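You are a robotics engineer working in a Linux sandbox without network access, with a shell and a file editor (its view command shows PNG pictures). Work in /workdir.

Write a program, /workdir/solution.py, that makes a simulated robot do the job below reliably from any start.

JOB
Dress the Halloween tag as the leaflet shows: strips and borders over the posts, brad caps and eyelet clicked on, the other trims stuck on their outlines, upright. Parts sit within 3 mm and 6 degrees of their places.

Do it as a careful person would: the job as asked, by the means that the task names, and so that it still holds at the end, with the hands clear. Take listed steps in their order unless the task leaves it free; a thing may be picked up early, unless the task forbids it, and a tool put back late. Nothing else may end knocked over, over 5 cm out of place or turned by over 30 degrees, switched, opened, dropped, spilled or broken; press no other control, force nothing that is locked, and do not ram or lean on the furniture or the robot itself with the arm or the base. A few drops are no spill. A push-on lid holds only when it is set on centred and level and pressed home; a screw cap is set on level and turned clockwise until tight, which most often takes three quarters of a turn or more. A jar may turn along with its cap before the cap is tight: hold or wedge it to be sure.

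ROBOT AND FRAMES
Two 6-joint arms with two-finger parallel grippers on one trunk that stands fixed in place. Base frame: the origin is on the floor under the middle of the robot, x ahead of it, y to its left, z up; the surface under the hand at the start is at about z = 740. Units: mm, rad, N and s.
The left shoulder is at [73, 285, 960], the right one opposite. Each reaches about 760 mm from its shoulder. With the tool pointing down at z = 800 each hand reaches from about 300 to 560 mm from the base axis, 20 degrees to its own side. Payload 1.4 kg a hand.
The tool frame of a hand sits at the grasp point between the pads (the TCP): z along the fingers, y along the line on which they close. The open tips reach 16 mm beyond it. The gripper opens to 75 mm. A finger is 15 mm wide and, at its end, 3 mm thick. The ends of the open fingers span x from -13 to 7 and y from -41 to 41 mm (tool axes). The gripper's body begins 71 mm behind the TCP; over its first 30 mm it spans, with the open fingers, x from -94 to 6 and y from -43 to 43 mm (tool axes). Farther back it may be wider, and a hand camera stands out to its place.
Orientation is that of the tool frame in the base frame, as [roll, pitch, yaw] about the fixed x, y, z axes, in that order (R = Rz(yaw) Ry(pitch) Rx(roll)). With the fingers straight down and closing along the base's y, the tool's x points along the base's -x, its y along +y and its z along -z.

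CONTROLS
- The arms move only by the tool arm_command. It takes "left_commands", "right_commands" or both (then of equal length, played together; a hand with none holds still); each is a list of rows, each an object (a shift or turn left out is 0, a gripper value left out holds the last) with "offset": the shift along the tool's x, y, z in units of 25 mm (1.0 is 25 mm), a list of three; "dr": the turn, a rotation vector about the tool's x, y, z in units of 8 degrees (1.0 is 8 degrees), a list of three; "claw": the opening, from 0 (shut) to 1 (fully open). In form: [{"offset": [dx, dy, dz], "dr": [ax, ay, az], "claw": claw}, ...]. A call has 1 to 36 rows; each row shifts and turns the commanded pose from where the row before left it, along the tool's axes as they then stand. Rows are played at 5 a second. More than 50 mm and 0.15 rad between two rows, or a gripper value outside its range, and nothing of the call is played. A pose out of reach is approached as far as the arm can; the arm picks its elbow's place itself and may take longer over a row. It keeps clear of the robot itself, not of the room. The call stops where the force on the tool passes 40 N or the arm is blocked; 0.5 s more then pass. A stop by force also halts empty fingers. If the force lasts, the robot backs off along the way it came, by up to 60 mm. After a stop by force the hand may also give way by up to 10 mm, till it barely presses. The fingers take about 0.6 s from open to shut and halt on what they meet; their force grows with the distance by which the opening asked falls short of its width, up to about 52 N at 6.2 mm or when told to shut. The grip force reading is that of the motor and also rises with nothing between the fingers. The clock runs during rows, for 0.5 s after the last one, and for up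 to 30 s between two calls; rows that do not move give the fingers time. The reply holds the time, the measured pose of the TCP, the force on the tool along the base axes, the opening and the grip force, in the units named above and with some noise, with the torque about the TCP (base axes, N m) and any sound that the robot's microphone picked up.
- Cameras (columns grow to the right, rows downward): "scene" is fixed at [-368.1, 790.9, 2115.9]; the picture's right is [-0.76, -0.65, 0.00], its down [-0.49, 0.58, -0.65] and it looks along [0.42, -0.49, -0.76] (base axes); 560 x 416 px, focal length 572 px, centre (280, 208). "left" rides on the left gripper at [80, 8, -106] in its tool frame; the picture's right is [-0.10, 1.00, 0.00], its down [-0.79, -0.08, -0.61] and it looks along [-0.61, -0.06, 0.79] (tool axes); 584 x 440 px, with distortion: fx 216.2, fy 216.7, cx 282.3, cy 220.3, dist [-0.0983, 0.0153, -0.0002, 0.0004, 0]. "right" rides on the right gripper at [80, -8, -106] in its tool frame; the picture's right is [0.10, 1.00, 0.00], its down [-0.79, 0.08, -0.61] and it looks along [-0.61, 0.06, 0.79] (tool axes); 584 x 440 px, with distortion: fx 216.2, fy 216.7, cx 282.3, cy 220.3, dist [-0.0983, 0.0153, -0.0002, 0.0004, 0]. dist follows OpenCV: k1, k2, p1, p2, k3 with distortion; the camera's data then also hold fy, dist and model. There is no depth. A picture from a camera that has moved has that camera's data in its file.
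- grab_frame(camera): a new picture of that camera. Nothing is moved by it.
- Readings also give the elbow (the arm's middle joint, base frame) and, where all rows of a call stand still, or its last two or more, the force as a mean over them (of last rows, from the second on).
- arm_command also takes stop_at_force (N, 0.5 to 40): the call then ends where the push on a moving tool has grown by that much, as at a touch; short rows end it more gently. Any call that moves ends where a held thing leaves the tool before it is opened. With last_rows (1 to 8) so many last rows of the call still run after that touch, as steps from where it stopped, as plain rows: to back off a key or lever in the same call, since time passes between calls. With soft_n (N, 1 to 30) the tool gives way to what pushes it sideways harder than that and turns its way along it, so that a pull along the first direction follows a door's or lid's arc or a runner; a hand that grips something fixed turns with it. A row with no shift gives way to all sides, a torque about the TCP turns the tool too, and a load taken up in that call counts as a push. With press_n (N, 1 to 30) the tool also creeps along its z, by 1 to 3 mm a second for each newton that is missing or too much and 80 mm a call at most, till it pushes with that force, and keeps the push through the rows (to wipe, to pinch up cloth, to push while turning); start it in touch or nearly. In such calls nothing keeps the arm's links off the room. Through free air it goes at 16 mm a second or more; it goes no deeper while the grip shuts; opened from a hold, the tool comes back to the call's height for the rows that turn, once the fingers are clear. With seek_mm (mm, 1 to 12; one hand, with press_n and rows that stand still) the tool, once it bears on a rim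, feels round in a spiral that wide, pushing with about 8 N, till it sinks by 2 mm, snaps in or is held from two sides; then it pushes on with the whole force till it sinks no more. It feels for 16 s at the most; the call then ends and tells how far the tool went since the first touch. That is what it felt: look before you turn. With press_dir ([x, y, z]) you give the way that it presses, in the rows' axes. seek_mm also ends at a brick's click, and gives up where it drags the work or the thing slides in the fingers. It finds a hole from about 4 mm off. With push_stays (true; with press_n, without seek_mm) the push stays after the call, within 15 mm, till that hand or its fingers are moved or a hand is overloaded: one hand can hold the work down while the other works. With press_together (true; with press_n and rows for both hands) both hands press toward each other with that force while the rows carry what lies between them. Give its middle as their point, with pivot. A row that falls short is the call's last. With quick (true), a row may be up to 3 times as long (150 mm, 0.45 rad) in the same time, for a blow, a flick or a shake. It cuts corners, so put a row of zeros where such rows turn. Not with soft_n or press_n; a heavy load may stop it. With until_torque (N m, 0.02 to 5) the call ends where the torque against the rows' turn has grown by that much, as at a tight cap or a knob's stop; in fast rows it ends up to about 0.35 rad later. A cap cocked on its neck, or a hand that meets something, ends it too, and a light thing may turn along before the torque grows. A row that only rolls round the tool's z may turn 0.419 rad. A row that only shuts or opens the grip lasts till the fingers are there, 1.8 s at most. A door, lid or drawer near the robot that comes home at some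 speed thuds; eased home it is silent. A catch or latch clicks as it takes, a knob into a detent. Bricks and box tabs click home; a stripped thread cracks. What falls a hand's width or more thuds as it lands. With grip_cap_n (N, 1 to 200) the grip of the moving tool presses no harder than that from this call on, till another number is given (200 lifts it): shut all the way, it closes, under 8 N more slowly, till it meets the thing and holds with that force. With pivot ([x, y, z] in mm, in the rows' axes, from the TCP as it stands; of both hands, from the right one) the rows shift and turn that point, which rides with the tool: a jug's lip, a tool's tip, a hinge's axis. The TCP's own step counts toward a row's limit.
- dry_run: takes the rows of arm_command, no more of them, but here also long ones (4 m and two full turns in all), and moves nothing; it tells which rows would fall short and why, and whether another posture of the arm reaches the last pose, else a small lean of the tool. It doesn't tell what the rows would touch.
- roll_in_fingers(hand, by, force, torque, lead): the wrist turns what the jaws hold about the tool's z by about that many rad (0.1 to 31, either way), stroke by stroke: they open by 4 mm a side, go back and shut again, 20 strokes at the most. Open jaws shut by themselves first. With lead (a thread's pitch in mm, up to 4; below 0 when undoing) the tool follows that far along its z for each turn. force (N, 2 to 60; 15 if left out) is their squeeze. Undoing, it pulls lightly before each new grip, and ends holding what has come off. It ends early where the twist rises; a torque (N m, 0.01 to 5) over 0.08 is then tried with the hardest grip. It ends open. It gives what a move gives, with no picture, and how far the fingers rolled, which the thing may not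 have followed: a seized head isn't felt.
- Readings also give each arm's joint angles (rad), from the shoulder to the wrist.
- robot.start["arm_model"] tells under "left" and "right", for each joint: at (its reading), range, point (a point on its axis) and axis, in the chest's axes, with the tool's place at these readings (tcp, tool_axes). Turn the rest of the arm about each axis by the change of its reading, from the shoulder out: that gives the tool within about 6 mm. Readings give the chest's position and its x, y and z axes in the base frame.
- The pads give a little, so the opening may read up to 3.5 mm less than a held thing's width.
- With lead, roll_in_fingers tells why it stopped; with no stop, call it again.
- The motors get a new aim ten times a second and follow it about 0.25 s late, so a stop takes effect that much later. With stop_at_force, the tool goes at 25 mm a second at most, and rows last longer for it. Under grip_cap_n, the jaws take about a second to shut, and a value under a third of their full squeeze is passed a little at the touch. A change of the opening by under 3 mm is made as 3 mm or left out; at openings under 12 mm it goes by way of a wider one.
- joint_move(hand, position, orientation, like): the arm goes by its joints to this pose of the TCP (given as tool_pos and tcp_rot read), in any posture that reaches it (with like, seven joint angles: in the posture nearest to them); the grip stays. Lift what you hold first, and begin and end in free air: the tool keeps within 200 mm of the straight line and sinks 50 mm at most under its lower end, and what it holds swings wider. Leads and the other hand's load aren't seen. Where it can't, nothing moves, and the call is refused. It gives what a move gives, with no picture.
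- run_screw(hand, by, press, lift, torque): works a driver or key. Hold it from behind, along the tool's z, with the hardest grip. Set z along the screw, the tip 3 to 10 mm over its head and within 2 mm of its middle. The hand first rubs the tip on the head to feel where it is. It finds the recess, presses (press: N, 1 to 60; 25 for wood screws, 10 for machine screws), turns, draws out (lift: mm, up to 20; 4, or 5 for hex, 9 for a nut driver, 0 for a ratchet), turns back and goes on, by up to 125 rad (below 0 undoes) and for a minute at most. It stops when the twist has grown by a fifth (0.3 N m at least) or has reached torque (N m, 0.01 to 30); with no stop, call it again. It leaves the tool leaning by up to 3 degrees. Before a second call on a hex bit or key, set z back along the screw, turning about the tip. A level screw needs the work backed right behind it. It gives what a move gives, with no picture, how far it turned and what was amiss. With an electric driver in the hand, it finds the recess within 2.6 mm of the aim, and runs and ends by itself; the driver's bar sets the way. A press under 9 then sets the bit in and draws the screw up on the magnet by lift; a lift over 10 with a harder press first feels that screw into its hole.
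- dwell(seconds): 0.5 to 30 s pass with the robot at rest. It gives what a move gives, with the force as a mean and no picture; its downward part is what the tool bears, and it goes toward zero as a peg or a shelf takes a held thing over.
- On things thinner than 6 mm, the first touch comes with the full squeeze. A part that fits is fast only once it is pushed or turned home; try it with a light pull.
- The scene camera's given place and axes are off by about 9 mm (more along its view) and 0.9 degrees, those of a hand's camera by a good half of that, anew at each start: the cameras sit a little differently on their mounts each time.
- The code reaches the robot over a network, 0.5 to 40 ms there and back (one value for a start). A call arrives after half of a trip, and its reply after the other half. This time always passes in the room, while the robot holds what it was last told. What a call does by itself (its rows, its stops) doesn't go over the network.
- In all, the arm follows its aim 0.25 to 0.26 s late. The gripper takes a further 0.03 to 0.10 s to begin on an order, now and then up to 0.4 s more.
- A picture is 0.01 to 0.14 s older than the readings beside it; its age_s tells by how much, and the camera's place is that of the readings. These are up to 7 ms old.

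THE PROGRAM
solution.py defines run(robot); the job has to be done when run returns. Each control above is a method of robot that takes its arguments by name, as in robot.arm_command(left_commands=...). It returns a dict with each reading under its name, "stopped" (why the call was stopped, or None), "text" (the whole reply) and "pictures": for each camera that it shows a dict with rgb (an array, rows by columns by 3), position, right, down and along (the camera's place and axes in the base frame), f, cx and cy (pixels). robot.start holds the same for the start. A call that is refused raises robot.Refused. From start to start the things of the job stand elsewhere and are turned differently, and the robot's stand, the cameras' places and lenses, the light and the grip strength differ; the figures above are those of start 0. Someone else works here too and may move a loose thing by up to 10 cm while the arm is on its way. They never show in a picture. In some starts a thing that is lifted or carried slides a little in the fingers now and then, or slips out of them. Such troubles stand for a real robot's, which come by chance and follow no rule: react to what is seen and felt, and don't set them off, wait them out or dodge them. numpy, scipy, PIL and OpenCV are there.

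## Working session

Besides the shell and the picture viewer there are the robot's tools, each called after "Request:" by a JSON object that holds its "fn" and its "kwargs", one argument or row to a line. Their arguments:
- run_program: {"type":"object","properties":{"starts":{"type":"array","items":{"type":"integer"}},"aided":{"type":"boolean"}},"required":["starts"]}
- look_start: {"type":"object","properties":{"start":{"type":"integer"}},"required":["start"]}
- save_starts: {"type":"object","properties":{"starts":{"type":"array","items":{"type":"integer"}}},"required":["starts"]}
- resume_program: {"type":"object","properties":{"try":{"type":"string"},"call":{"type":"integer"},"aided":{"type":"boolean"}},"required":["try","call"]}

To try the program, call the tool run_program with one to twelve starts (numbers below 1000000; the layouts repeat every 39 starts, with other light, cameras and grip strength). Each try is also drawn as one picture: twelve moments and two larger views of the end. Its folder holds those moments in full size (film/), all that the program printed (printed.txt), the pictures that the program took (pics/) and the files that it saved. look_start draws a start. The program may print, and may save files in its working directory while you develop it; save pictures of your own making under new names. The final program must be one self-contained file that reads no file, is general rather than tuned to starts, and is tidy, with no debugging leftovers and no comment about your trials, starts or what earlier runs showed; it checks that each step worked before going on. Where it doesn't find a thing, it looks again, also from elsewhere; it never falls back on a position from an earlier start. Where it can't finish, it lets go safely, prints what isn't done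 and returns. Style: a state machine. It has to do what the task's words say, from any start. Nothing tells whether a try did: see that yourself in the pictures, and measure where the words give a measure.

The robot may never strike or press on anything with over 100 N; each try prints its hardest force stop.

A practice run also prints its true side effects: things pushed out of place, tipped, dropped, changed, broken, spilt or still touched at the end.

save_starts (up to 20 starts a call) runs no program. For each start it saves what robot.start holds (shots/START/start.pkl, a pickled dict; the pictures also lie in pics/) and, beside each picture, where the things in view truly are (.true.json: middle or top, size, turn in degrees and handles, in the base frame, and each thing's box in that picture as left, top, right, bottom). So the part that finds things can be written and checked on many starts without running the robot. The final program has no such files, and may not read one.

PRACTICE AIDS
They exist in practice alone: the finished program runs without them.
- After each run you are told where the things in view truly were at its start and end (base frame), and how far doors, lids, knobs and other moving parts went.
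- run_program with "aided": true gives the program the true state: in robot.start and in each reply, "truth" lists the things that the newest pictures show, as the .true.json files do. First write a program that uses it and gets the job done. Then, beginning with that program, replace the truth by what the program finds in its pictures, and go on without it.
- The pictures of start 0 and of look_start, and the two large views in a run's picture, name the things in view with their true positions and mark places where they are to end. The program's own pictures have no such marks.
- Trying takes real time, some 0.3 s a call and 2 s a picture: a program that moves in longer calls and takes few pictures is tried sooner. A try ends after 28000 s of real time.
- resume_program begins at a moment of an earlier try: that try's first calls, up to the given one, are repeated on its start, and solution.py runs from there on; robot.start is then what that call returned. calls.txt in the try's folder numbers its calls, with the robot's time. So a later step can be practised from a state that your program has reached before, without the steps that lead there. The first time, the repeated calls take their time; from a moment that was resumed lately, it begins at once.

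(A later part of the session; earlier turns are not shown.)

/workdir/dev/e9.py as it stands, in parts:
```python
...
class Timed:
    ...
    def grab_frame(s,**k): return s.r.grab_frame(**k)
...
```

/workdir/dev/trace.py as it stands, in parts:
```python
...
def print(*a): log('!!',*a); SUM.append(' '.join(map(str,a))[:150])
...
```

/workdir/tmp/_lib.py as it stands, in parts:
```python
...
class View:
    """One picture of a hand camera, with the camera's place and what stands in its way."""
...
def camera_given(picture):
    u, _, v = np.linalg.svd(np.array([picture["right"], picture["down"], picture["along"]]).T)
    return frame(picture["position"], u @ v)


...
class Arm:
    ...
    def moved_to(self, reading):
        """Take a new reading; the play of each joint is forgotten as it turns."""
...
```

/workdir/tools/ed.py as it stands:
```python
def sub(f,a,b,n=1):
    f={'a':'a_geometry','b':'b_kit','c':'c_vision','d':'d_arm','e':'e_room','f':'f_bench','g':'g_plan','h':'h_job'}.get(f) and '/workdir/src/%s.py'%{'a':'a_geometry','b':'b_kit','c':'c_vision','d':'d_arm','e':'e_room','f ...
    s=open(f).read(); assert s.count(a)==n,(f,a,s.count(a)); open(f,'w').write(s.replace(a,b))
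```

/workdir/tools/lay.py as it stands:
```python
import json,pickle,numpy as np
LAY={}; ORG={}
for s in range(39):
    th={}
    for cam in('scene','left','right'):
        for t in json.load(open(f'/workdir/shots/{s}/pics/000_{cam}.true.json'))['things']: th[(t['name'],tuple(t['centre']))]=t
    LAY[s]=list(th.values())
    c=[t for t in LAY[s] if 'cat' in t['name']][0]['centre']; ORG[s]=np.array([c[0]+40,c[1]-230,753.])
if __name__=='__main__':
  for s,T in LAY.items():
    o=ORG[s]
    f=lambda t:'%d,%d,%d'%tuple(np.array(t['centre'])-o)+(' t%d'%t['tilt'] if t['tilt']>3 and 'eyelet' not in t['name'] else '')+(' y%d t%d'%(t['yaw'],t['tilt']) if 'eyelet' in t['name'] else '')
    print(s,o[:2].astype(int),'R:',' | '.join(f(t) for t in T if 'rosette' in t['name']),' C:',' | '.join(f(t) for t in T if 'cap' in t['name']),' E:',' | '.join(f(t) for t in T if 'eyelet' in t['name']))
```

```bash
cd /workdir && cat > /tmp/p1.py <<'EOF'
from ed import sub
sub('d','''        picture = self.robot.grab_frame(camera=self.side)["pictures"][self.side]
        self.moved_to(camera_given(picture) @ inv(self.given_mount))
        view = View(picture)
''','''        view = View(self.robot.grab_frame(camera=self.side)["pictures"][self.side])
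''')
sub('g','''    return (max(0.0, 1.05 - q[2]) / 0.28) ** 2 + 4 * near''','''    straight = (max(0.0, 1.05 - q[2]) / 0.28) ** 2 + (max(0.0, ELBOW_STEADY - q[2]) / 0.11) ** 2
    return straight + 4 * near''')
EOF
PYTHONPATH=tools python /tmp/p1.py; nproc; cd tools; for k in 0 1 2 3; do (python g1.py "range($k,39,4)" > /tmp/g1_$k.txt 2>&1 &) ; done; sleep 200; cat /tmp/g1_*.txt | sort -n | cut -c1-420
```

```text
2
0 [390. -15.] t 4/1.4 via(-113,-98,92) eyel r c13.0 12/0/0>150/0/0 | eyel r c10.4 -30/-33/0>45/47/0
1 [490. -15.] t 9/3.3 cat  l c9.5 -90/28/0>-90/28/0 | pois r c10.4 90/34/0>90/34/0 | via(-30,-130,0) veno r c7.7 0/16/0>0/16/0 | via(-153,-68,92) eyel l c12.7 -45/8/0>-30/8/0 | eyel r c10.5 -30/-33/0>45/47/0
2 [490.  85.] t 8/2.6 via(-146,-72,90) brad r c20.7 60/48/0>-30/-33/0 | via(-150,-70,0) brad r c11.9 150/-33/0>45/48/0 | pois r c10.2 90/48/0>90/48/0 | veno r c10.3 90/39/0>90/39/0 | eyel r c10.8 -87/-33/0>45/47/0
3 [540. 135.] t 12/4.5 pump l c14.0 -90/8/13>-90/8/7 | brad r c9.5 0/48/0>30/48/0 | via(-100,-100,0) pois r c10.7 0/39/0>45/39/0 | via(-100,-100,0) veno r c9.5 0/34/0>45/34/0 | via(-146,-128,92) eyel l c12.3 -3/0/0>-150/0/0 | eyel l c9.6 -150/-33/0>-45/49/0
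4 [540. -15.] t 36/24.3 bone l c12.4 -90/44/7>-90/44/13 | pump l c14.2 -90/16/13>-90/16/7 | via(-112,-156,90) brad r c19.3 -15/48/0>120/-33/0 | via(-70,-150,0) brad r c10.8 -60/-33/0>15/48/0 | cat  l c14.6 -90/48/0>-90/48/0 | via(-30,-130,0) pois r c11.5 0/28/0>0/28/0 | via(-30,-130,0) veno r c10.3 0/28/0>0/28/0 | via(-111,-156,92) eyel r c13.3 -33/0/0>120/0/0 | eyel r c10.7 -60/-33/0>45/47/0
5 [490.  85.] t 5/2.1 pois r c10.2 90/48/0>90/48/0 | veno r c10.3 90/39/0>90/39/0 | via(-126,-148,92) eyel r c11.8 68/8/0>30/8/0 | eyel l c9.5 -150/-33/0>-45/49/0
6 [440.  35.] t 3/1.5 via(-96,-98,92) eyel r c12.8 -11/8/0>30/8/0 | eyel l c10.6 -150/-33/0>-45/47/0
7 [490. -15.] t 12/2.9 via(-97,-103,90) brad r c19.5 15/48/0>-60/-33/0 | via(-100,-100,0) brad l c10.8 -60/48/0>-165/-37/0 | cat  l c9.5 -90/28/0>-90/28/0 | pois r c10.4 90/34/0>90/34/0 | via(50,-200,0) veno r c7.7 0/16/0>0/16/0 | via(-153,-68,92) eyel r c12.9 52/0/0>-30/0/0 | eyel r c10.5 -30/-33/0>45/47/0
8 [490.  35.] t 5/1.9 pois r c10.1 90/44/0>90/44/0 | via(50,-200,0) veno r c8.7 0/16/0>0/16/0 | via(-106,-161,92) eyel r c11.9 0/0/0>-30/0/0 | eyel r c9.5 150/-33/0>45/49/0
9 [540. -15.] t 32/21.5 bone l c12.4 -90/44/7>-90/44/13 | pump l c14.2 -90/16/13>-90/16/7 | cat  l c14.6 -90/48/0>-90/48/0 | via(-20,-180,0) pois r c11.5 0/28/0>0/28/0 | via(-20,-180,0) veno r c10.2 0/28/0>0/28/0 | via(-146,68,92) eyel r c12.2 90/0/0>-30/0/0 | eyel r c9.5 150/-33/0>45/49/0
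10 [440. -65.] t 8/2.8 via(-103,-97,90) brad r c20.4 75/48/0>150/-33/0 | via(-50,-150,0) brad r c10.6 -30/-33/0>15/48/0 | via(-113,-98,92) eyel r c12.8 -13/0/0>-30/0/0 | eyel r c10.4 -30/-33/0>45/47/0
11 [440. -15.] t 3/1.2 via(-103,-98,92) eyel r c13.8 156/16/0>-30/16/0 | eyel r c10.4 -30/-33/0>45/47/0
12 [540.  85.] t 14/5.4 pump l c14.2 -90/16/13>-90/16/7 | FAIL:brad cap | cat  l c9.9 90/-17/0>90/-17/0 | via(-30,-130,0) pois r c11.7 0/34/0>45/34/0 | via(-30,-130,0) veno r c10.9 0/28/0>45/28/0 | via(-146,-68,92) eyel r c12.0 -26/8/0>30/8/0 | eyel l c9.6 -150/-33/0>-45/49/0
13 [490.  85.] t 5/2.4 pois r c10.2 90/48/0>90/48/0 | veno r c10.3 90/39/0>90/39/0 | via(-126,-148,92) eyel r c12.6 42/16/0>30/16/0 | eyel l c9.5 -150/-33/0>-45/49/0
14 [490.  35.] t 10/2.1 via(-97,-103,90) brad r c19.5 30/48/0>-60/-33/0 | via(-150,-70,0) brad l c10.6 -60/48/0>-135/-37/0 | pois r c10.1 90/44/0>90/44/0 | via(-40,-140,0) veno r c8.7 0/16/0>0/16/0 | via(-148,133,92) eyel l c13.1 -60/0/0>60/0/0 | eyel l c10.6 -120/-33/0>-45/47/0
15 [390.  35.] t 3/1.2 via(-23,-98,92) eyel l c15.5 -168/34/0>-30/34/0 | eyel r c10.4 -30/-33/0>45/47/0
16 [540. -65.] t 18/11.0 bone l c16.0 -90/48/10>-90/48/16 | pump l c15.0 -90/22/13>-90/22/7 | via(-147,73,90) brad l c19.4 -45/48/0>60/-33/0 | via(-150,70,0) brad r c10.9 60/44/0>135/-37/0 | cat  r c19.2 90/48/0>90/48/0 | via(-30,-130,0) pois r c10.0 0/28/0>0/28/0 | via(-30,-130,0) veno r c9.2 0/28/0>45/28/0 | via(-146,-71,92) eyel r c12.3 -74/0/0>-30/0/0 | eyel r c9.6 150/-33/0>45/49/0
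17 [390.  85.] t 5/2.4 via(-150,-130,0) brad r c9.9 60/-26/8>60/-26/0 | via(-16,-168,92) eyel r c12.9 14/8/0>30/8/0 | eyel l c10.7 -150/-33/0>-45/47/0
18 [390.  85.] t 2/0.2 eyel r c10.5 -108/-33/0>45/47/0
19 [390. -15.] t 2/0.9 via(51,-203,92) eyel r c13.1 -18/8/0>-60/8/0 | eyel r c10.6 120/-33/0>45/47/0
20 [540. 135.] t 5/2.0 pump l c14.0 -90/8/13>-90/8/7 | via(-30,-130,0) pois r c11.9 0/39/0>45/39/0 | via(-30,-130,0) veno r c10.6 0/34/0>45/34/0 | via(-146,-68,92) eyel l c12.8 -25/8/0>30/-20/0 | eyel l c9.6 -150/-33/0>-45/49/0
21 [440. -65.] t 3/1.5 via(70,-136,92) eyel r c13.8 8/16/0>-90/22/0 | eyel r c10.6 -90/-33/0>45/47/0
22 [440. -15.] t 9/6.0 via(-130,-150,0) brad r c9.4 75/-4/-18>30/-13/0 | via(51,-203,92) eyel r c13.4 93/0/0>-60/0/0 | eyel r c10.6 120/-33/0>45/47/0
23 [440.  35.] t 5/1.4 FAIL:brad cap | via(-96,-98,92) eyel r c12.9 -46/8/0>30/8/0 | eyel l c10.6 -150/-33/0>-45/47/0
24 [490.  35.] t 3/0.9 pois r c10.1 90/44/0>90/44/0 | via(-50,-140,0) veno r c8.8 0/16/0>45/16/0 | via(-148,-73,92) eyel l c12.7 -73/8/0>-60/8/0 | eyel r c10.5 120/-33/0>45/47/0
25 [540. -15.] t 15/10.9 bone l c12.4 -90/44/7>-90/44/13 | pump l c14.2 -90/16/13>-90/16/7 | cat  l c14.6 -90/48/0>-90/48/0 | via(-30,-130,0) pois r c11.5 0/28/0>0/28/0 | via(-30,-130,0) veno r c10.3 0/28/0>0/28/0 | eyel r c10.9 58/-33/0>45/47/0
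26 [440. -15.] t 3/1.0 via(-101,-96,92) eyel r c13.1 -32/0/0>120/0/0 | eyel r c10.5 -60/-33/0>45/47/0
27 [440. -15.] t 3/1.1 via(-33,-128,92) eyel r c15.7 2/34/0>-30/34/0 | eyel r c11.4 -30/-33/0>45/47/0
28 [440. -15.] t 1/0.5 eyel r c11.3 -132/-33/0>45/47/0
29 [490. -15.] t 3/1.3 cat  l c9.5 -90/28/0>-90/28/0 | pois r c10.4 90/34/0>90/34/0 | via(50,-200,0) veno r c7.7 0/16/0>0/16/0 | via(-153,68,92) eyel r c12.9 -2/8/0>30/8/0 | eyel l c10.5 30/-33/0>-45/47/0
30 [490.  35.] t 6/1.9 pois r c10.1 90/44/0>90/44/0 | via(50,-200,0) veno r c8.7 0/16/0>0/16/0 | via(-106,-161,92) eyel r c12.8 -31/0/0>-30/-21/0 | eyel r c9.5 150/-33/0>45/49/0
31 [490.  35.] t 9/2.3 via(-123,-97,90) brad r c20.9 75/48/0>150/-37/0 | via(-150,-70,0) brad r c12.5 -30/-33/0>45/48/0 | pois r c10.1 90/44/0>90/44/0 | via(-20,-170,0) veno r c8.7 0/16/0>0/16/0 | via(-153,-68,92) eyel l c12.8 -101/0/0>-30/0/0 | eyel r c10.5 -30/-33/0>45/47/0
32 [390. -15.] t 1/0.5 via(-103,-98,92) eyel r c13.0 -49/0/0>150/0/0 | eyel r c10.4 -30/-33/0>45/47/0
33 [390. -15.] t 1/0.3 via(-103,-98,92) eyel r c14.5 0/-17/0>150/-17/0 | eyel r c10.4 -30/-33/0>45/47/0
34 [440.  35.] t 3/1.0 via(-20,-193,92) eyel r c14.3 6/22/0>90/22/0 | eyel r c10.4 90/-33/0>45/47/0
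35 [490.  35.] t 8/2.6 via(-146,-72,90) brad r c19.7 60/48/0>-30/-33/0 | via(-150,-70,0) brad r c10.4 150/-33/0>45/48/0 | pois r c10.1 90/44/0>90/44/0 | via(-40,-140,0) veno r c8.7 0/16/0>0/16/0 | eyel r c10.4 110/-33/0>45/47/0
36 [440. 135.] t 3/1.2 via(-103,-102,90) brad r c19.4 -15/-33/0>30/52/0 | via(-100,-100,0) brad l c11.1 30/-26/0>-45/49/0 | via(-103,-98,92) eyel l c13.1 -45/16/0>-30/16/0 | eyel r c10.5 -30/-33/0>45/47/0
37 [490. -15.] t 3/1.3 cat  l c9.5 -90/28/0>-90/28/0 | pois r c10.4 90/34/0>90/34/0 | via(20,-100,0) veno r c7.7 0/16/0>0/16/0 | via(-106,-161,92) eyel r c12.5 -50/0/0>-30/0/0 | eyel r c9.9 150/-33/0>45/49/0
38 [440.  85.] t 4/2.1 via(-103,-98,92) eyel l c12.7 -33/8/0>-30/8/0 | eyel r c10.4 -30/-33/0>45/47/0
```

```bash
cd /workdir/tools && cat rp.py; cat g3.py | head -40; python - <<'EOF'
from lay import LAY,ORG
for n in range(39):
    o=[]
    for t in LAY[n]:
        if any(k in t['name'] for k in('cap','eye','ros')):
            c=t['centre']
            if c[0]<262 or c[0]>610: o.append('%s(%d,%d,%d t%d y%d)'%(t['name'].split()[-1][:3],*c,t['tilt'],t['yaw']))
    if o: print(n,ORG[n][:2],' '.join(o))
EOF
```

```text
from lib import *
KINDS={k.name:k for k in (STRIP,BONES,PUMPKINS,CAT,BAT,POISON,VENOM,*ROSETTES,CAP,EYELET)}
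class Run:
    def __init__(s,name):
        s.dir=sorted(glob.glob(f'/workdir/runs/{name}*'))[0]; s.V=pickle.load(open(s.dir+'/views.pkl','rb'))
        P=[p for p in sorted(glob.glob(s.dir+'/pics/*.png'),key=lambda p:int(p.split('/')[-1].split('_')[0])) if '/000_' not in p]
        for v,p in zip(s.V,P): v['png']=p; assert v['side'] in p,(p,v['n'])
        s.N={v['n']:v for v in s.V}
    def view(s,n):
        d=s.N[n]; v=mkview(dict(d,rgb=cv2.imread(d['png'])[...,::-1])); v.anchored=d['anchored']
        v.tool=v.pose@inv(d['mount']); v.hand=hand_blockers(v.tool,d['gap']); v.d=d
        v.bench=Bench(); v.bench.items=[Item(KINDS[k],p.copy(),placed=pl) for k,p,pl in d['items']]
        return v
    def shown(s,n,scale=3,crop=None):
        v=s.view(n); f=v.d['fits']
        it=[(KINDS[k].shape,p) for k,p,sc,c in f[-1:]]
        return label(draw(v,it,scale,crop),'%d %s'%(n,v.d['state']))
def ytr(T):
    y=T[:3,1]; roll=math.asin(y[2]); yaw=math.atan2(-y[0],y[1]); M=(spin(2,yaw)@spin(0,roll)).T@T[:3,:3]; return '%d/%d/%d'%(round(yaw/DEG),round(math.atan2(M[0,2],-M[2,2])/DEG),round(roll/DEG))
exec(open('/workdir/tools/g1.py').read().split("if __name__")[0])
for n in (12,23):
    arms,B=setup(n); it=max(B.loose(CAP),key=lambda i:i.middle[0]); R=Relief(B.bodies(but=it),arms[0].base()); arm=arms[0]
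    print(n,it.middle)
    for tilt in (34,39,44,48):
      for roll in (0,8,16,24):
        row=[]
        for yaw in (-30,-15,0,15,30):
            turn=tool_turn(yaw*DEG,tilt*DEG,roll*DEG); tool=frame(it.middle+EZ*1-turn@(5,0,13),turn)
            q=joints_of(1,inv(arm.base())@tool)
            row.append('%5s f%5.1f b%5.1f'%('-' if q is None else '%.2f'%q[2],R.over(carry(tool,finger_points(22)),1),R.over(carry(tool,BODY_SKIN),5)-4))
        print(tilt,roll,' | '.join(row))
0 [390. -15.] eye(256,-314,757 t92 y-168)
2 [490.  85.] cap(645,-286,746 t0 y-41)
6 [440.  35.] cap(232,-156,746 t0 y135)
7 [490. -15.] cap(622,-293,754 t0 y163) cap(628,-367,746 t0 y141)
10 [440. -65.] cap(235,-279,746 t180 y6) cap(249,-17,746 t0 y27)
11 [440. -15.] eye(229,-80,749 t92 y156)
12 [540.  85.] cap(759,-153,746 t0 y-62)
15 [390.  35.] cap(228,62,754 t0 y43) cap(240,-103,754 t0 y-49) eye(198,-106,749 t92 y-168)
16 [540. -65.] cap(664,-202,754 t0 y-128)
17 [390.  85.] cap(259,-182,754 t0 y21) cap(178,-86,746 t0 y-125)
18 [390.  85.] cap(243,4,754 t0 y112) cap(217,-55,754 t0 y38) cap(249,80,754 t0 y-8)
19 [390. -15.] cap(217,51,754 t0 y-148) cap(217,-190,754 t0 y-90) cap(254,-116,754 t0 y-41)
22 [440. -15.] cap(251,-267,749 t35 y45)
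23 [440.  35.] cap(230,-11,746 t0 y-54) cap(232,133,746 t0 y-22) cap(679,-214,746 t0 y-83)
24 [490.  35.] cap(632,-102,754 t0 y-8) cap(683,-236,746 t0 y-96)
25 [540. -15.] cap(666,-122,754 t0 y14) cap(673,-304,754 t0 y-129)
27 [440. -15.] cap(231,158,746 t0 y82) cap(234,23,746 t0 y66)
33 [390. -15.] cap(238,-85,754 t0 y81) eye(221,-367,749 t92 y-180)
36 [440. 135.] cap(259,-219,746 t180 y-83) cap(233,185,746 t0 y-107)
37 [490. -15.] cap(701,-326,746 t0 y-19)
38 [440.  85.] cap(246,-57,746 t0 y103)
```

```bash
cd /workdir && grep -h -B1 "^   dry" runs/04[012]*/trace.txt | grep -v "^--" | cut -c1-260 | head -50
```

```text
!! No eyelet is in reach; looking again.
   dry right hand would fall short: row 10, 11, 12, 13 (row 10: the arm would meet the robot's body; short by 8.0 mm and 0.035 rad; no clear posture reaches the last pose from here; it does with the tool turned by [-0.122, 0.227, -0.052] rad about the base axe
!! No eyelet is in reach; looking again.
   dry right hand would fall short: row 18 (row 18: the arm would meet the robot's body; short by 6.0 mm and 0.035 rad; no clear posture reaches the last pose from here)
```

```bash
cd /workdir && grep -v "steer\|SLOW\|  fit" runs/042_start495/trace.txt | grep -B2 -A3 "no way" | cut -c1-170 | head -60;  grep -v "steer\|SLOW\|  fit" runs/042_start489/trace.txt | grep -B2 -A3 "no way" | cut -c1-170; grep -v "steer\|SLOW" runs/042_start489/trace.txt | grep -B12 "sits badly" | cut -c1-170;  grep -v "steer\|SLOW" runs/042_start473/trace.txt | grep -B8 "sits badly" | cut -c1-170
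```

```text
[181 t214 r453 c13] CHOOSE 
[181 t214 r453 c14] APPROACH brad cap left at [-206.2   38.2    5.7] -60/16/0 gap 30 cost 3.0 to CLICK [76. 50.  6.]
!! Setback in approach: the left hand has no way there
[181 t214 r453 c14] RECOVER 
[182 t216 r454 c14] CHOOSE 
[182 t216 r454 c14] APPROACH brad cap left at [-206.1   38.7    4.3] -105/0/0 gap 30 cost 3.2 to CLICK [76. 50.  6.]
!! Setback in approach: the left hand has no way there
[182 t216 r454 c14] RECOVER 
[183 t218 r456 c14] CHOOSE 
[183 t218 r456 c14] APPROACH brad cap left at [-206.4   38.2    5.7] -150/16/0 gap 30 cost 3.5 to CLICK [76. 50.  6.]
!! Setback in approach: the left hand has no way there
[183 t218 r456 c14] RECOVER 
[184 t219 r457 c14] CHOOSE 
[184 t219 r457 c14] APPROACH brad cap left at [-206.6   37.9    4.3] 45/0/0 gap 30 cost 3.5 to CLICK [76. 50.  6.]
!! Setback in approach: the left hand has no way there
[184 t219 r457 c14] RECOVER 
[185 t220 r459 c14] CHOOSE 
[185 t220 r459 c14] APPROACH brad cap left at [-207.3   38.5    5.2] -15/-8/0 gap 30 cost 3.7 to CLICK [76. 50.  6.]
--
[579 t720 r2419 c28] CHOOSE eye(168,-249,92)
[579 t720 r2420 c29] APPROACH eyelet right at [ 165.8 -254.     7.7] 90/8/-15 gap 24 cost 17.1 to NONE [ 20.  -96.    4.3]
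!! Setback in approach: the right hand has no way there
[579 t720 r2420 c29] RECOVER 
[580 t722 r2421 c29] CHOOSE 
[580 t722 r2421 c29] APPROACH eyelet right at [ 166.  -252.3    6.9] -90/0/15 gap 24 cost 17.2 to NONE [  52.  -203.5    4.3]
[290 t330 r643 c18] CHOOSE 
[290 t330 r643 c18] APPROACH brad cap right at [-140.6 -149.2   14. ] 15/22/0 gap 30 cost 3.9 to CLICK [76. 50.  6.]
!! Setback in approach: the right hand has no way there
[292 t336 r648 c18] RECOVER 
[293 t338 r650 c18] CHOOSE 
[293 t338 r650 c18] APPROACH brad cap right at [-140.2 -149.8   14. ] 60/22/0 gap 30 cost 3.8 to CLICK [76. 50.  6.]
[879 t1059 r2190 c41] APPROACH eyelet right at [  17.5 -112.7   14.7] -92/-33/0 gap 32 cost 10.3 to CLICK [104.   0.   0.]
   look #882 r tag=0.90/89 d[ 0.1 -1.6  0.8] tool [  16.3 -107.8   39.9] -92/-8/0
     confirm True eyelet [ 17.9 -98.    4.3] lean 92 yaw -92 TRUE-est [0.4 1.  0.1] yaw -177 tilt 92
[882 t1063 r2195 c41] GRIP 
   look #885 r tag=0.98/157 d[-0.4  0.9 -0.3] tool [  14.3 -110.7   34.9] -91/-33/0
     fit eyelet 0.70/0.75/35 moved [-0.  -0.5  0. ] -> [ 17.9 -98.4   4.3] lean 91.8 yaw 87.3
   look #888 r tag=0.97/142 d[ 0.2 -0.  -0. ] tool [  15.2 -112.7   15. ] -92/-33/0
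     fit eyelet 0.53/0.56/30 moved [0.1 0.2 0. ] -> [ 18.  -98.2   4.3] lean 91.8 yaw 87.8
   look #894 r tag=0.96/148 d[-0.1 -0.1 -0.7] tool [  17.1 -113.1   39.8] -92/-33/0
     fit eyelet 0.77/0.82/30 moved [ 0.2 -1.7  0. ] -> [ 17.9 -99.8  29.4] lean 90.8 yaw 60.8
     hold True [ 5.7  0.3 15.9] anchors [ 18.  -95.3  29.5] gap 16.5 TRUE-est [ 0.2  0.8 -0.3] yaw -176 tilt 91
[894 t1078 r2214 c41] CARRY 
!! Setback in carry: the eyelet sits badly in the fingers
   look #856 l tag=0.85/100 d[ 0.3 -0.7 -0.5] tool [ -79.2 -154.6   37.6] -150/-33/0
     fit eyelet 0.76/0.82/41 moved [-0.7 -0.7 -0. ] -> [ -69.3 -149.5    4.3] lean 92.0 yaw 29.8
   look #862 l tag=0.85/84 d[-0.7 -0.3 -0.8] tool [ -80.7 -153.8   14.9] -150/-33/0
     fit eyelet 0.57/0.56/36 moved [0.3 0.3 0. ] -> [ -69.  -149.1    4.3] lean 92.0 yaw 29.6
   look #869 l tag=0.84/86 d[-0.7 -0.8 -1.3] tool [ -81.4 -154.4   36.2] -150/-33/0
     fit eyelet 0.72/0.72/31 moved [-0.9 -1.2 -0. ] -> [ -70.2 -148.7   26.5] lean 92.5 yaw 34.1
     hold True [ 5.3  0.6 14.9] anchors [ -66.3 -146.4   26.7] gap 16.6 TRUE-est [0.7 1.2 0.9] yaw -65 tilt 92
[869 t1064 r3509 c37] CARRY 
!! Setback in carry: the eyelet sits badly in the fingers
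```

```bash
cd /workdir && wc -l src/*.py && cat src/h_job.py
```

```text
   170 src/a_geometry.py
   216 src/b_kit.py
   315 src/c_vision.py
   303 src/d_arm.py
   130 src/e_room.py
   200 src/f_bench.py
   316 src/g_plan.py
   466 src/h_job.py
  2116 total


# ---------------------------------------------------------------- the job

class State(enum.Enum):
    WAKE = "find the tag and learn each arm's errors"
    CHOOSE = "take up the next place on the leaflet"
    SEARCH = "look for parts that are not known"
    APPROACH = "go over the part and find it anew"
    GRIP = "take it and see how it sits in the fingers"
    CARRY = "bring it over its place"
    SEAT = "lower it over its posts or into its hole"
    CLICK = "press it home"
    LAY = "lay it on its outline, or set it aside"
    RELEASE = "let go, and take a trim up again if it lies a little off"
    PRESS = "stick the trim on, with the fingertips"
    CHECK = "see that it sits right"
    RECOVER = "get clear after a setback"
    INSPECT = "look over the whole tag"
    FINISH = "take the hands away and report"
    DONE = "nothing is left"


PARKS = {"left": (250, 480, 960), "right": (260, -370, 960)}        # in the base frame
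# Poses for the left hand, mirrored for the right: place, yaw, tilt and roll in degrees.
TAG_SEEKING = (((340, 150, 920), -25, 10, 0), ((380, 200, 900), -60, 10, 0), ((340, 40, 920), 0, 10, 0))    # base frame
LESSONS = (((-70, 150, 140), -10, -5, 0), ((-100, 170, 80), -85, 5, 0), ((0, 30, 55), -60, 20, 0),
           ((-20, 30, 55), 0, 15, 0), ((-40, 10, 55), -35, -10, 15))
LOOKOUTS = at_height([*itertools.product((-150, -10, 130), (-380, -240, -100, 70, 230)), (215, -290)], BOARD_Z)
HOPS = ((0, 0), (0, 0), (1.6, 0), (-1.6, 0), (0, 1.4), (0, -1.4), (-3, 0), (3, 0), (-4.6, 0))    # along and across the camera's view
RAMP = np.array([0.3, 0.55, 0.8, 1, 1, 1, 0.6, 0.2, 0])
STICKING = 10.0         # N to press a trim on
ALLOWANCES = (0.47, 0.53, 0.6, 0.7)     # the share of the tolerance that a trim may use up, laying after laying
SLIDING = (3.0, 0.8, 3.0), (1.5, 6.0, 1.5)      # how far a part may slide in the fingers, mm and degrees
TRIES, SETBACKS = 24, 60        # approaches for one place, and setbacks in all, before it gives up


def mirror_pose(arm, place, yaw, tilt, roll):
    side = -arm.sign
    return frame(np.multiply(place, (1, side, 1)), tool_turn(side * yaw * DEG, tilt * DEG, side * roll * DEG))


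def hover_over(tool, load=NO_POINTS):
    return raised(shifted(tool, EZ * HOVER), np.r_[FINGERTIP, BODY_SKIN, load], POST_HEIGHT + 7)


def sighting(arm, relief, pick, small):
    """The pose from which a part is made out before it is taken.

    Leant far, the camera meets glare or sees it too flat; a small part must stay in sight between the fingers.
    """
    tool = pick.tool
    tilt = math.atan2(-tool[2, 0], -tool[2, 2])
    for share in (1, 0.7, 0.4):
        steeper = hover_over(tool @ about(FINGERTIP[0], EY * share * (tilt - np.clip(tilt, -8 * DEG, 22 * DEG))))
        for pose in reachable(arm, steeper, 6, 30 if small else 60, 0.03):
            hidden = small and abs((pose - steeper)[:3, 3] @ tool[:3, 1]) > 6
            if not hidden and arm.joints_for(pose)[2] > ELBOW_STEADY and relief.room(pose, pick.gap, 3) > 4:
                return pose
    return hover_over(tool)


def heading_of(tool):
    return math.atan2(-tool[0, 1], tool[1, 1])


class Job:
    """The state machine: one method for each state, which gives the next."""

    def __init__(self, robot):
        self.robot, self.arms = robot, [Arm(robot, "left"), Arm(robot, "right")]
        self.bench, self.places = Bench(), leaflet()
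        self.bench.items = [Item(kind, flat(x, y, STAND_Z)) for kind, x, y in STANDS]
        self.missing, self.lookouts, self.allowances, self.rounds, self.setbacks = [], [], [], 0, 0
        self.place = self.item = self.plan = self.hold = self.goal = self.opening = None

    def run(self):
        state = State.WAKE
        while state is not State.DONE:
            try:
                state = getattr(self, state.name.lower())()
            except (Setback, self.robot.Refused) as why:
                print(f"Setback in {state.name.lower()}: {why}")
                self.setbacks += 1
                state = State.RECOVER if self.setbacks < SETBACKS and state is not State.FINISH else State.FINISH

    # -- moving and looking

    def other(self, arm):
        return self.arms[arm is self.arms[0]]

    def load(self):
        return carry(self.hold.pose, self.item.kind.corners) if self.hold else NO_POINTS

    def move(self, arm, pose, gap=None):
        """Take a hand over everything to a pose."""
        self.arm = arm
        arm.renew_aim()
        relief = Relief(self.bench.bodies(but=self.hold and self.item), arm.base())
        goals = route(arm, relief, arm.pose, pose, max(arm.gap, gap or 0), self.load())
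        if not goals or not arm.allows(goals):
            raise Setback(f"the {arm.side} hand has no way there")
        arm.follow(goals, gap, rest=1)
        if abs(arm.q - goals[-1]).max() > 0.03:
            arm.aim_known = False
            arm.renew_aim()

    def park(self, arm):
        if not arm.parked:
            self.move(arm, arm.base() @ frame(PARKS[arm.side], tool_turn(-arm.sign * 25 * DEG, 10 * DEG)))
            arm.parked = True

    def travel(self, arm, pose, gap=None):
        """The other hand makes way, then this one goes."""
        self.park(self.other(arm))
        self.move(arm, pose, gap)

    def look(self, learn=True, search=0):
        """A picture from the working hand, set right by the tag where that is in view."""
        view = self.arm.snap()
        if self.hold:
            self.item.pose = self.arm.pose @ self.hold.pose
        view.heed(self.bench.blockers())
        view.anchored = self.arm.see_tag(view, search, learn) is not None
        return view

    def look_at(self, point, turn=0):
        arm, pose = viewpoint(self.arms, Relief(self.bench.bodies(), self.arm.base()), point, turn)
        if arm is None:
            return None
        self.travel(arm, pose, FULL_GAP)
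        return self.look()

    def see_hold(self, mm, degrees, learn=True):
        """Look how the part sits in the fingers; the scatter is along the view, across it and in height."""
        view = self.look(learn)
        tool = view.pose @ inv(self.arm.mount())
        self.item.pose = tool @ self.hold.pose
        fit = self.bench.fit(view, self.item, level_spread(self.item.pose, mm, degrees, heading_of(tool)), 4.0)
        if fit.score < 0.7 or not fit.sure:
            slid = self.bench.fit(view, self.item, level_spread(self.item.pose, *SLIDING, heading_of(tool)), 6.0)
            fit = slid if slid.sure and (slid.score > fit.score + 0.17 or not fit.sure) else fit
        if fit.sure:
            self.item.pose, self.hold = fit.pose, Hold(inv(tool) @ fit.pose, self.hold.width)
        return fit.sure

    def still_held(self):
        if abs(self.arm.gap - self.hold.width + 1) > 3:
            raise Setback(f"the {self.item.kind.name} is not between the fingers")

    def align(self, pose):
        """Bring the held part to a pose in the air, as closely as the arm can."""
        arm, kind = self.arm, self.item.kind
        arm.glide(pose @ inv(self.hold.pose))
        arm.steer(pose @ inv(self.hold.pose), carry(self.hold.pose, kind.anchors), 1.0, 1.2, 4)
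        self.still_held()
        self.see_hold(0.3, 0.4)
        arm.steer(pose @ inv(self.hold.pose), carry(self.hold.pose, kind.anchors), 0.7, 1.0, 8)

    def planned(self, ask):
        """What a planner answers for the part in hand; if nothing, one that goes nearer to the joints' limits."""
        return next(filter(None, (ask(Planner(self.arms, self.bench, self.item, margin)) for margin in (0.06, 0.01))), None)

    def recentred(self, tool, hold, learn):
        """The tool's pose for taking the part, shifted to where a new picture shows it."""
        item = self.item
        item.pose = tool @ hold.pose
        fit = self.bench.fit(self.look(learn), item, level_spread(item.pose, (2, 2, 0.4), 1.0), 3.0)
        return shifted(tool, (fit.pose - item.pose)[:3, 3] * (1, 1, 0) * fit.sure)

    def new_round(self, near):
        """List the points to look at for parts, beginning with this one."""
        self.lookouts = [near, *sorted(LOOKOUTS, key=lambda point: norm(point - near))]
        self.rounds += 1

    def lose(self, item):
        self.bench.items = [other for other in self.bench.items if other is not item]
        self.missing += [item] * (not item.kind.round)
        self.new_round(np.r_[item.middle[:2], BOARD_Z])

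    def fault(self, view, place):
        """By how much a placed part is off, as a share of what is allowed; None if it cannot be seen."""
        item = place.item or self.item
        scatter = ((2, 2, 1.5), 2.5) if place.fix is Fix.POSTS else ((2, 2, 0.3), (0.6, 0.6, 3))
        fit = self.bench.fit(view, item, level_spread(item.pose, *scatter), 3.5)
        if not (fit.sure and view.anchored) or place.fix is Fix.POSTS and fit.score < 0.56:
            return None
        item.pose = fit.pose
        turn = lean_of(fit.pose) if item.kind.round else norm(rotvec(inv(place.pose) @ fit.pose))
        high = (carry(fit.pose, item.kind.anchors) - carry(place.pose, item.kind.anchors))[:, 2].max()
        share = max(norm((fit.pose - place.pose)[:2, 3]) / 3, turn / (6 * DEG), high / 3)
        return share / 1.8 if place.fix is Fix.POSTS else share     # on its posts, a part cannot be a little off

    # -- the states

    def wake(self):
        arm = self.arm = next(arm for arm in self.arms if not arm.taught)
        other, views = self.other(arm), []
        arm.start_over(other.base() if other.taught else arm.from_base)
        found = other.taught or self.look(search=200).anchored
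        for pose in TAG_SEEKING:
            if not found:
                self.travel(arm, arm.base() @ mirror_pose(arm, *pose))
                found = self.look(search=200).anchored
        relief = Relief(self.bench.bodies(), arm.base())
        for lesson in LESSONS * found:
            poses = reachable(arm, mirror_pose(arm, *lesson), 18, 220, 0.08)
            pose = next((pose for pose in poses if relief.room(pose, FULL_GAP, 5) > 5), None)
            if pose is not None:
                self.travel(arm, pose)
                view = self.look(search=70 * (len(views) < 2))
                views += [view] * view.anchored
        if len(views) < 3:
            self.arms.reverse()
            self.setbacks += SETBACKS // 6
            raise Setback(f"the {arm.side} hand cannot make out the tag")
        arm.taught = True
        for view in views:
            self.bench.notice(view)
        self.new_round(np.array([-90.0, -270.0, BOARD_Z]))
        return State.CHOOSE if other.taught else State.WAKE

    def choose(self):
        todo = [place for place in self.places if place.item is None]
        if not todo or todo[0].tries >= TRIES:
            return State.FINISH if todo else State.INSPECT
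        self.place = place = todo[0]
        kinds = [place.kind for place in todo]
        if self.lookouts and any(len(self.bench.loose(kind)) < kinds.count(kind) for kind in kinds):
            return State.SEARCH
        self.lookouts, items = [], sorted(self.bench.loose(place.kind), key=lambda item: norm(item.middle - place.pose[:3, 3]))
        for self.item in items:
            self.plan = self.planned(lambda planner: planner.plan(place))
            if self.plan:
                return State.APPROACH
        print(f"No {place.kind.name} is in {'reach' if items else 'sight'}; looking again.")
        place.tries += TRIES // 4
        for item in items:
            view = self.look_at(item.middle, (0, 60, -60)[place.tries // 6 % 3])
            if not (view and self.bench.confirm(view, item)):
                self.lose(item)
        if not items:
            self.new_round(place.pose[:3, 3])
        return State.CHOOSE

    def search(self):
        point = self.lookouts.pop(0)
        view = self.look_at(point, (0, 0, 60, -60)[self.rounds % 4])
        if view:
            for item in list(self.missing):
                pose = self.bench.seek(view, item, point)
                if pose is not None:
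                    item.pose = pose
                    self.missing.remove(item)
                    self.bench.items.append(item)
            self.bench.notice(view)
        return State.CHOOSE

    def approach(self):
        item, old = self.item, self.plan
        self.place.tries += 1
        self.goal, self.allowances = None, list(ALLOWANCES)
        relief = Relief(self.bench.bodies(), old.arm.base())
        self.travel(old.arm, sighting(old.arm, relief, old.pick, item.kind.radius < 25), old.pick.gap)
        if not self.bench.confirm(self.look(), item) or item.kind is not self.place.kind:
            print(f"The {self.place.kind.name} is not where it was.")
            if item.kind is self.place.kind:
                self.bench.failed[item.kind].append(old.pick.tool)
                self.lose(item)
            return State.CHOOSE
        self.plan = plan = self.planned(lambda planner: planner.again(old, self.place))
        if plan is None or self.place.tries > TRIES:
            return State.CHOOSE
        change = inv(old.pick.tool) @ plan.pick.tool
        return State.GRIP if plan.arm is old.arm and norm(change[:3, 3]) < 14 and norm(rotvec(change)) < 17 * DEG else State.APPROACH

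    def grip(self):
        arm, item, tool, hold = self.arm, self.item, self.plan.pick.tool, self.plan.hold
        pads = np.array([(0, side * hold.width / 2, TIP) for side in (1, -1)])
        if norm(rotvec(inv(arm.pose) @ tool)) > 12 * DEG or norm((arm.pose - tool)[:2, 3]) > 20:
            self.move(arm, hover_over(tool), self.plan.pick.gap)
            tool = self.recentred(tool, hold, True)
        if (arm.pose - tool)[2, 3] > 8:
            arm.glide(shifted(tool, EZ * 18), pitch=5, gap=self.plan.pick.gap)
            arm.steer(shifted(tool, EZ * 18), pads, 2.0, 6.0)
            arm.glide(tool)
        arm.steer(tool, pads, 1.2, 0.6)
        tool = self.recentred(tool, hold, False)
        arm.settle(tool, pads, 1.5, 0.8)
        slip = (tool[:3, 3] - arm.pose[:3, 3]) @ tool[:3, :3] * (1, 0, 1)
        arm.grip(0, item.kind.squeeze)
        if abs(arm.gap - hold.width + 1) > 3:
            raise Setback(f"the fingers have not closed on the {item.kind.name}")
        self.hold = Hold(shifted(hold.pose, slip), hold.width)
        arm.glide(shifted(arm.pose, EZ * 8), pitch=2.5)
        arm.glide(hover_over(tool, self.load()), pitch=5)
        self.still_held()
        self.see_hold((1.5, 0.7, 0.7), (1.0, 2.5, 1.0))
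        return State.CARRY

    def carry(self):
        arm, before = self.arm, self.hold
        put = self.planned(lambda planner: planner.put(arm, self.hold, self.plan.place, True))
        if put is None:
            raise Setback(f"the {self.item.kind.name} sits badly in the fingers")
        self.goal, self.opening = put.tool @ self.hold.pose, put.gap
        self.opening += 5 * (self.item.kind is CAT)       # a finger may rest against the bone border, which is fast by then
        self.travel(arm, hover_over(put.tool, self.load()))
        self.still_held()
        self.see_hold(0.5, 0.7)
        change = inv(before.pose) @ self.hold.pose
        if norm(change[:3, 3]) > 2 or norm(rotvec(change)) > 3 * DEG:
            return State.CARRY
        return State.SEAT if self.plan.place.fix in (Fix.POSTS, Fix.CLICK) else State.LAY

    def seat(self):
        arm, kind = self.arm, self.item.kind
        top, arm.snapped = 0.0 if kind is EYELET else POST_HEIGHT, False
        for hop in HOPS:
            goal = shifted(self.goal, rot(EZ * heading_of(arm.pose)) @ (*hop, 0))
            self.align(shifted(goal, EZ * (top + 1.8 - carry(goal, kind.anchors)[:, 2].min())))
            arm.glide(goal @ inv(self.hold.pose), pitch=1.0, rest=1)
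            for pressed in (False, True):
                if pressed:
                    arm.push(carry(self.hold.pose, kind.anchors.mean(0)), (3, 5, 5, 2))
                self.still_held()
                self.see_hold(0.4, (0.7, 0.7 if kind.round else 3.0, 0.7), learn=False)
                if arm.snapped or carry(self.item.pose, kind.anchors)[:, 2].max() < top - (2.0 if pressed else 3.0):
                    return State.CLICK if self.plan.place.fix is Fix.CLICK else State.RELEASE
            arm.glide(shifted(arm.pose, EZ * 4))
        raise Setback(f"the {kind.name} does not go {Fix.POSTS.value if top else 'into its hole'}")

    def click(self):
        for force in (24, 28, 32) if self.item.kind is EYELET else (19, 23, 27):
            if not self.arm.snapped:
                self.arm.push(carry(self.hold.pose, self.item.kind.middle), RAMP * force)
        if not self.arm.snapped:
            raise Setback(f"the {self.item.kind.name} does not click")
        return State.RELEASE

    def lay(self):
        arm, back = self.arm, inv(self.hold.pose)
        arm.glide(shifted(self.goal, EZ * 6) @ back, pitch=4)
        arm.steer(shifted(self.goal, EZ * 6) @ back, carry(self.hold.pose, self.item.kind.anchors), 2.0, 2.5)
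        if self.plan.place.fix is Fix.NONE:
            arm.glide(shifted(self.goal, EZ * -0.7) @ back, pitch=1.5, rest=1)
        else:
            self.align(shifted(self.goal, EZ * 1.2))
        return State.RELEASE

    def release(self):
        arm, item, place = self.arm, self.item, self.plan.place
        self.still_held()
        if place.fix is not Fix.GLUE:
            arm.play([arm.q])
        hold, self.hold = self.hold, None
        item.pose = self.goal if place.fix is Fix.NONE else place.pose
        arm.grip(self.opening)
        if place.fix is Fix.GLUE and self.allowances and (self.fault(self.look(), place) or 0) > self.allowances.pop(0):
            tool = shifted(arm.pose, item.pose[:3, 3] - carry(arm.pose, hold.pose[:3, 3]))
            self.plan = replace(self.plan, hold=hold, pick=Stance(0, tool, self.opening))
            return State.GRIP
        arm.glide(shifted(arm.pose, EZ * 8), hover_over(arm.pose), pitch=3.5)
        if place.fix is Fix.NONE:
            item.distance = math.inf
            self.bench.notice(self.look())
            if item not in self.bench.items:
                self.lose(item)
            return State.CHOOSE
        if place.fix is Fix.GLUE:
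            return State.PRESS
        place.item, item.placed = item, True
        return State.CHECK if place.fix is Fix.POSTS else State.CHOOSE

    def press(self):
        arm, item, turn = self.arm, self.item, self.arm.pose[:3, :3]
        if (self.fault(self.look(), self.place) or 0) > 0.85:
            print(f"The {item.kind.name} is off its outline; taking it again.")
            return State.CHOOSE
        tip = FINGERTIP[0] + EX * 5.5 * np.clip(-turn[2, 0] / 0.1, -1, 1)
        tool = frame(carry(item.pose, EZ * item.kind.height) - turn @ tip, turn)
        arm.grip(0, FREE_GRIP)
        if arm.gap > 3:
            raise Setback("the fingers do not shut")
        arm.glide(shifted(tool, EZ * 5), pitch=4)
        arm.steer(shifted(tool, EZ * 5), tip[None], 0.2 * np.ptp(item.kind.outline, axis=0).min(), 5.0)
        arm.glide(shifted(tool, -1.5 * EZ), pitch=2.5)
        arm.push(tip, RAMP * STICKING)
        if abs(arm.miss(tool, tip[None])[1]) > 3.5:
            raise Setback(f"the fingertips have not met the {item.kind.name}")
        arm.glide(shifted(arm.pose, EZ * 4), hover_over(tool), pitch=4)
        arm.grip(FULL_GAP)
        self.place.item, item.placed = item, True
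        return State.CHECK

    def check(self):
        place, item = self.place, self.item
        fault = self.fault(self.look(), place) if self.arm.pose[2, 2] < -0.88 else None
        for turn in (0, 60, -60):
            if fault is None or turn == 0 and fault > 0.6:
                view = self.look_at(place.pose[:3, 3], turn)
                fault = view and self.fault(view, place)
        if fault is None or fault > (0.72 if place.fix is Fix.GLUE and place.tries < 6 else 0.85):
            print(f"The {item.kind.name} is not right; taking it again.")
            place.item, item.placed = None, False
        elif item.kind is CAT:
            for later in self.places:
                later.pose = blend(later.pose, item.pose @ inv(place.pose) @ later.pose, 0.5 * (later.kind is BAT))
        return State.CHOOSE

    def recover(self):
        arm = self.arm
        if self.item and self.plan:
            putting = self.hold and self.goal is not None
            self.bench.failed[self.item.kind].append(self.goal @ inv(self.hold.pose) if putting else self.plan.pick.tool)
        if self.hold and abs(arm.gap - self.hold.width + 1) > 3:
            self.item.pose, self.hold = arm.pose @ self.hold.pose, None
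            self.lose(self.item)
        if not self.hold and self.plan and arm.gap < self.plan.pick.gap - 3:
            arm.grip(self.plan.pick.gap)
        arm.glide(hover_over(shifted(arm.pose, EZ * (8 - HOVER)), self.load()), pitch=4)
        arm.renew_aim()
        if not self.hold:
            return State.CHOOSE if all(arm.taught for arm in self.arms) else State.WAKE
        self.still_held()
        self.see_hold(2.0, 8.0)
        self.item.pose = arm.pose @ self.hold.pose
        plan = self.planned(lambda planner: planner.aside(arm, self.hold, self.place))
        if plan is None:
            return State.FINISH
        self.plan = replace(plan, pick=self.plan.pick)
        return State.CARRY

    def inspect(self):
        faults = {}
        for point in ((-50, 0, 0), (30, 0, 0)):
            view = self.look_at(np.array(point, float))
            for place in self.places:
                fault = view and place.fix is Fix.GLUE and self.fault(view, place)
                faults.setdefault(place, []).extend([fault] if fault else [])
        for place, found in faults.items():
            if place.fix is Fix.GLUE and (not found or np.mean(found) > 0.9):
                print(f"The {place.kind.name} has moved; taking it again.")
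                place.item.placed, place.item = False, None
        return State.FINISH if all(place.item for place in self.places) else State.CHOOSE

    def finish(self):
        for arm in self.arms:
            with contextlib.suppress(Setback, self.robot.Refused):
                if self.hold and arm is self.arm:
                    room = Relief(self.bench.bodies(but=self.item)).over(carry(arm.pose, np.r_[self.load(), FINGERTIP]))
                    arm.glide(shifted(arm.pose, -EZ * room))
                    arm.grip(self.hold.width + 8)
                    self.hold = None
                    arm.glide(hover_over(arm.pose))
        for arm in self.arms:
            with contextlib.suppress(Setback, self.robot.Refused):
                self.park(arm)
        undone = [place for place in self.places if place.item is None]
        print("\n".join(f"Not done: the {place.kind.name} is not {place.fix.value}." for place in undone) or "The tag is dressed.")
        return State.DONE


def run(robot):
    Job(robot).run()
```

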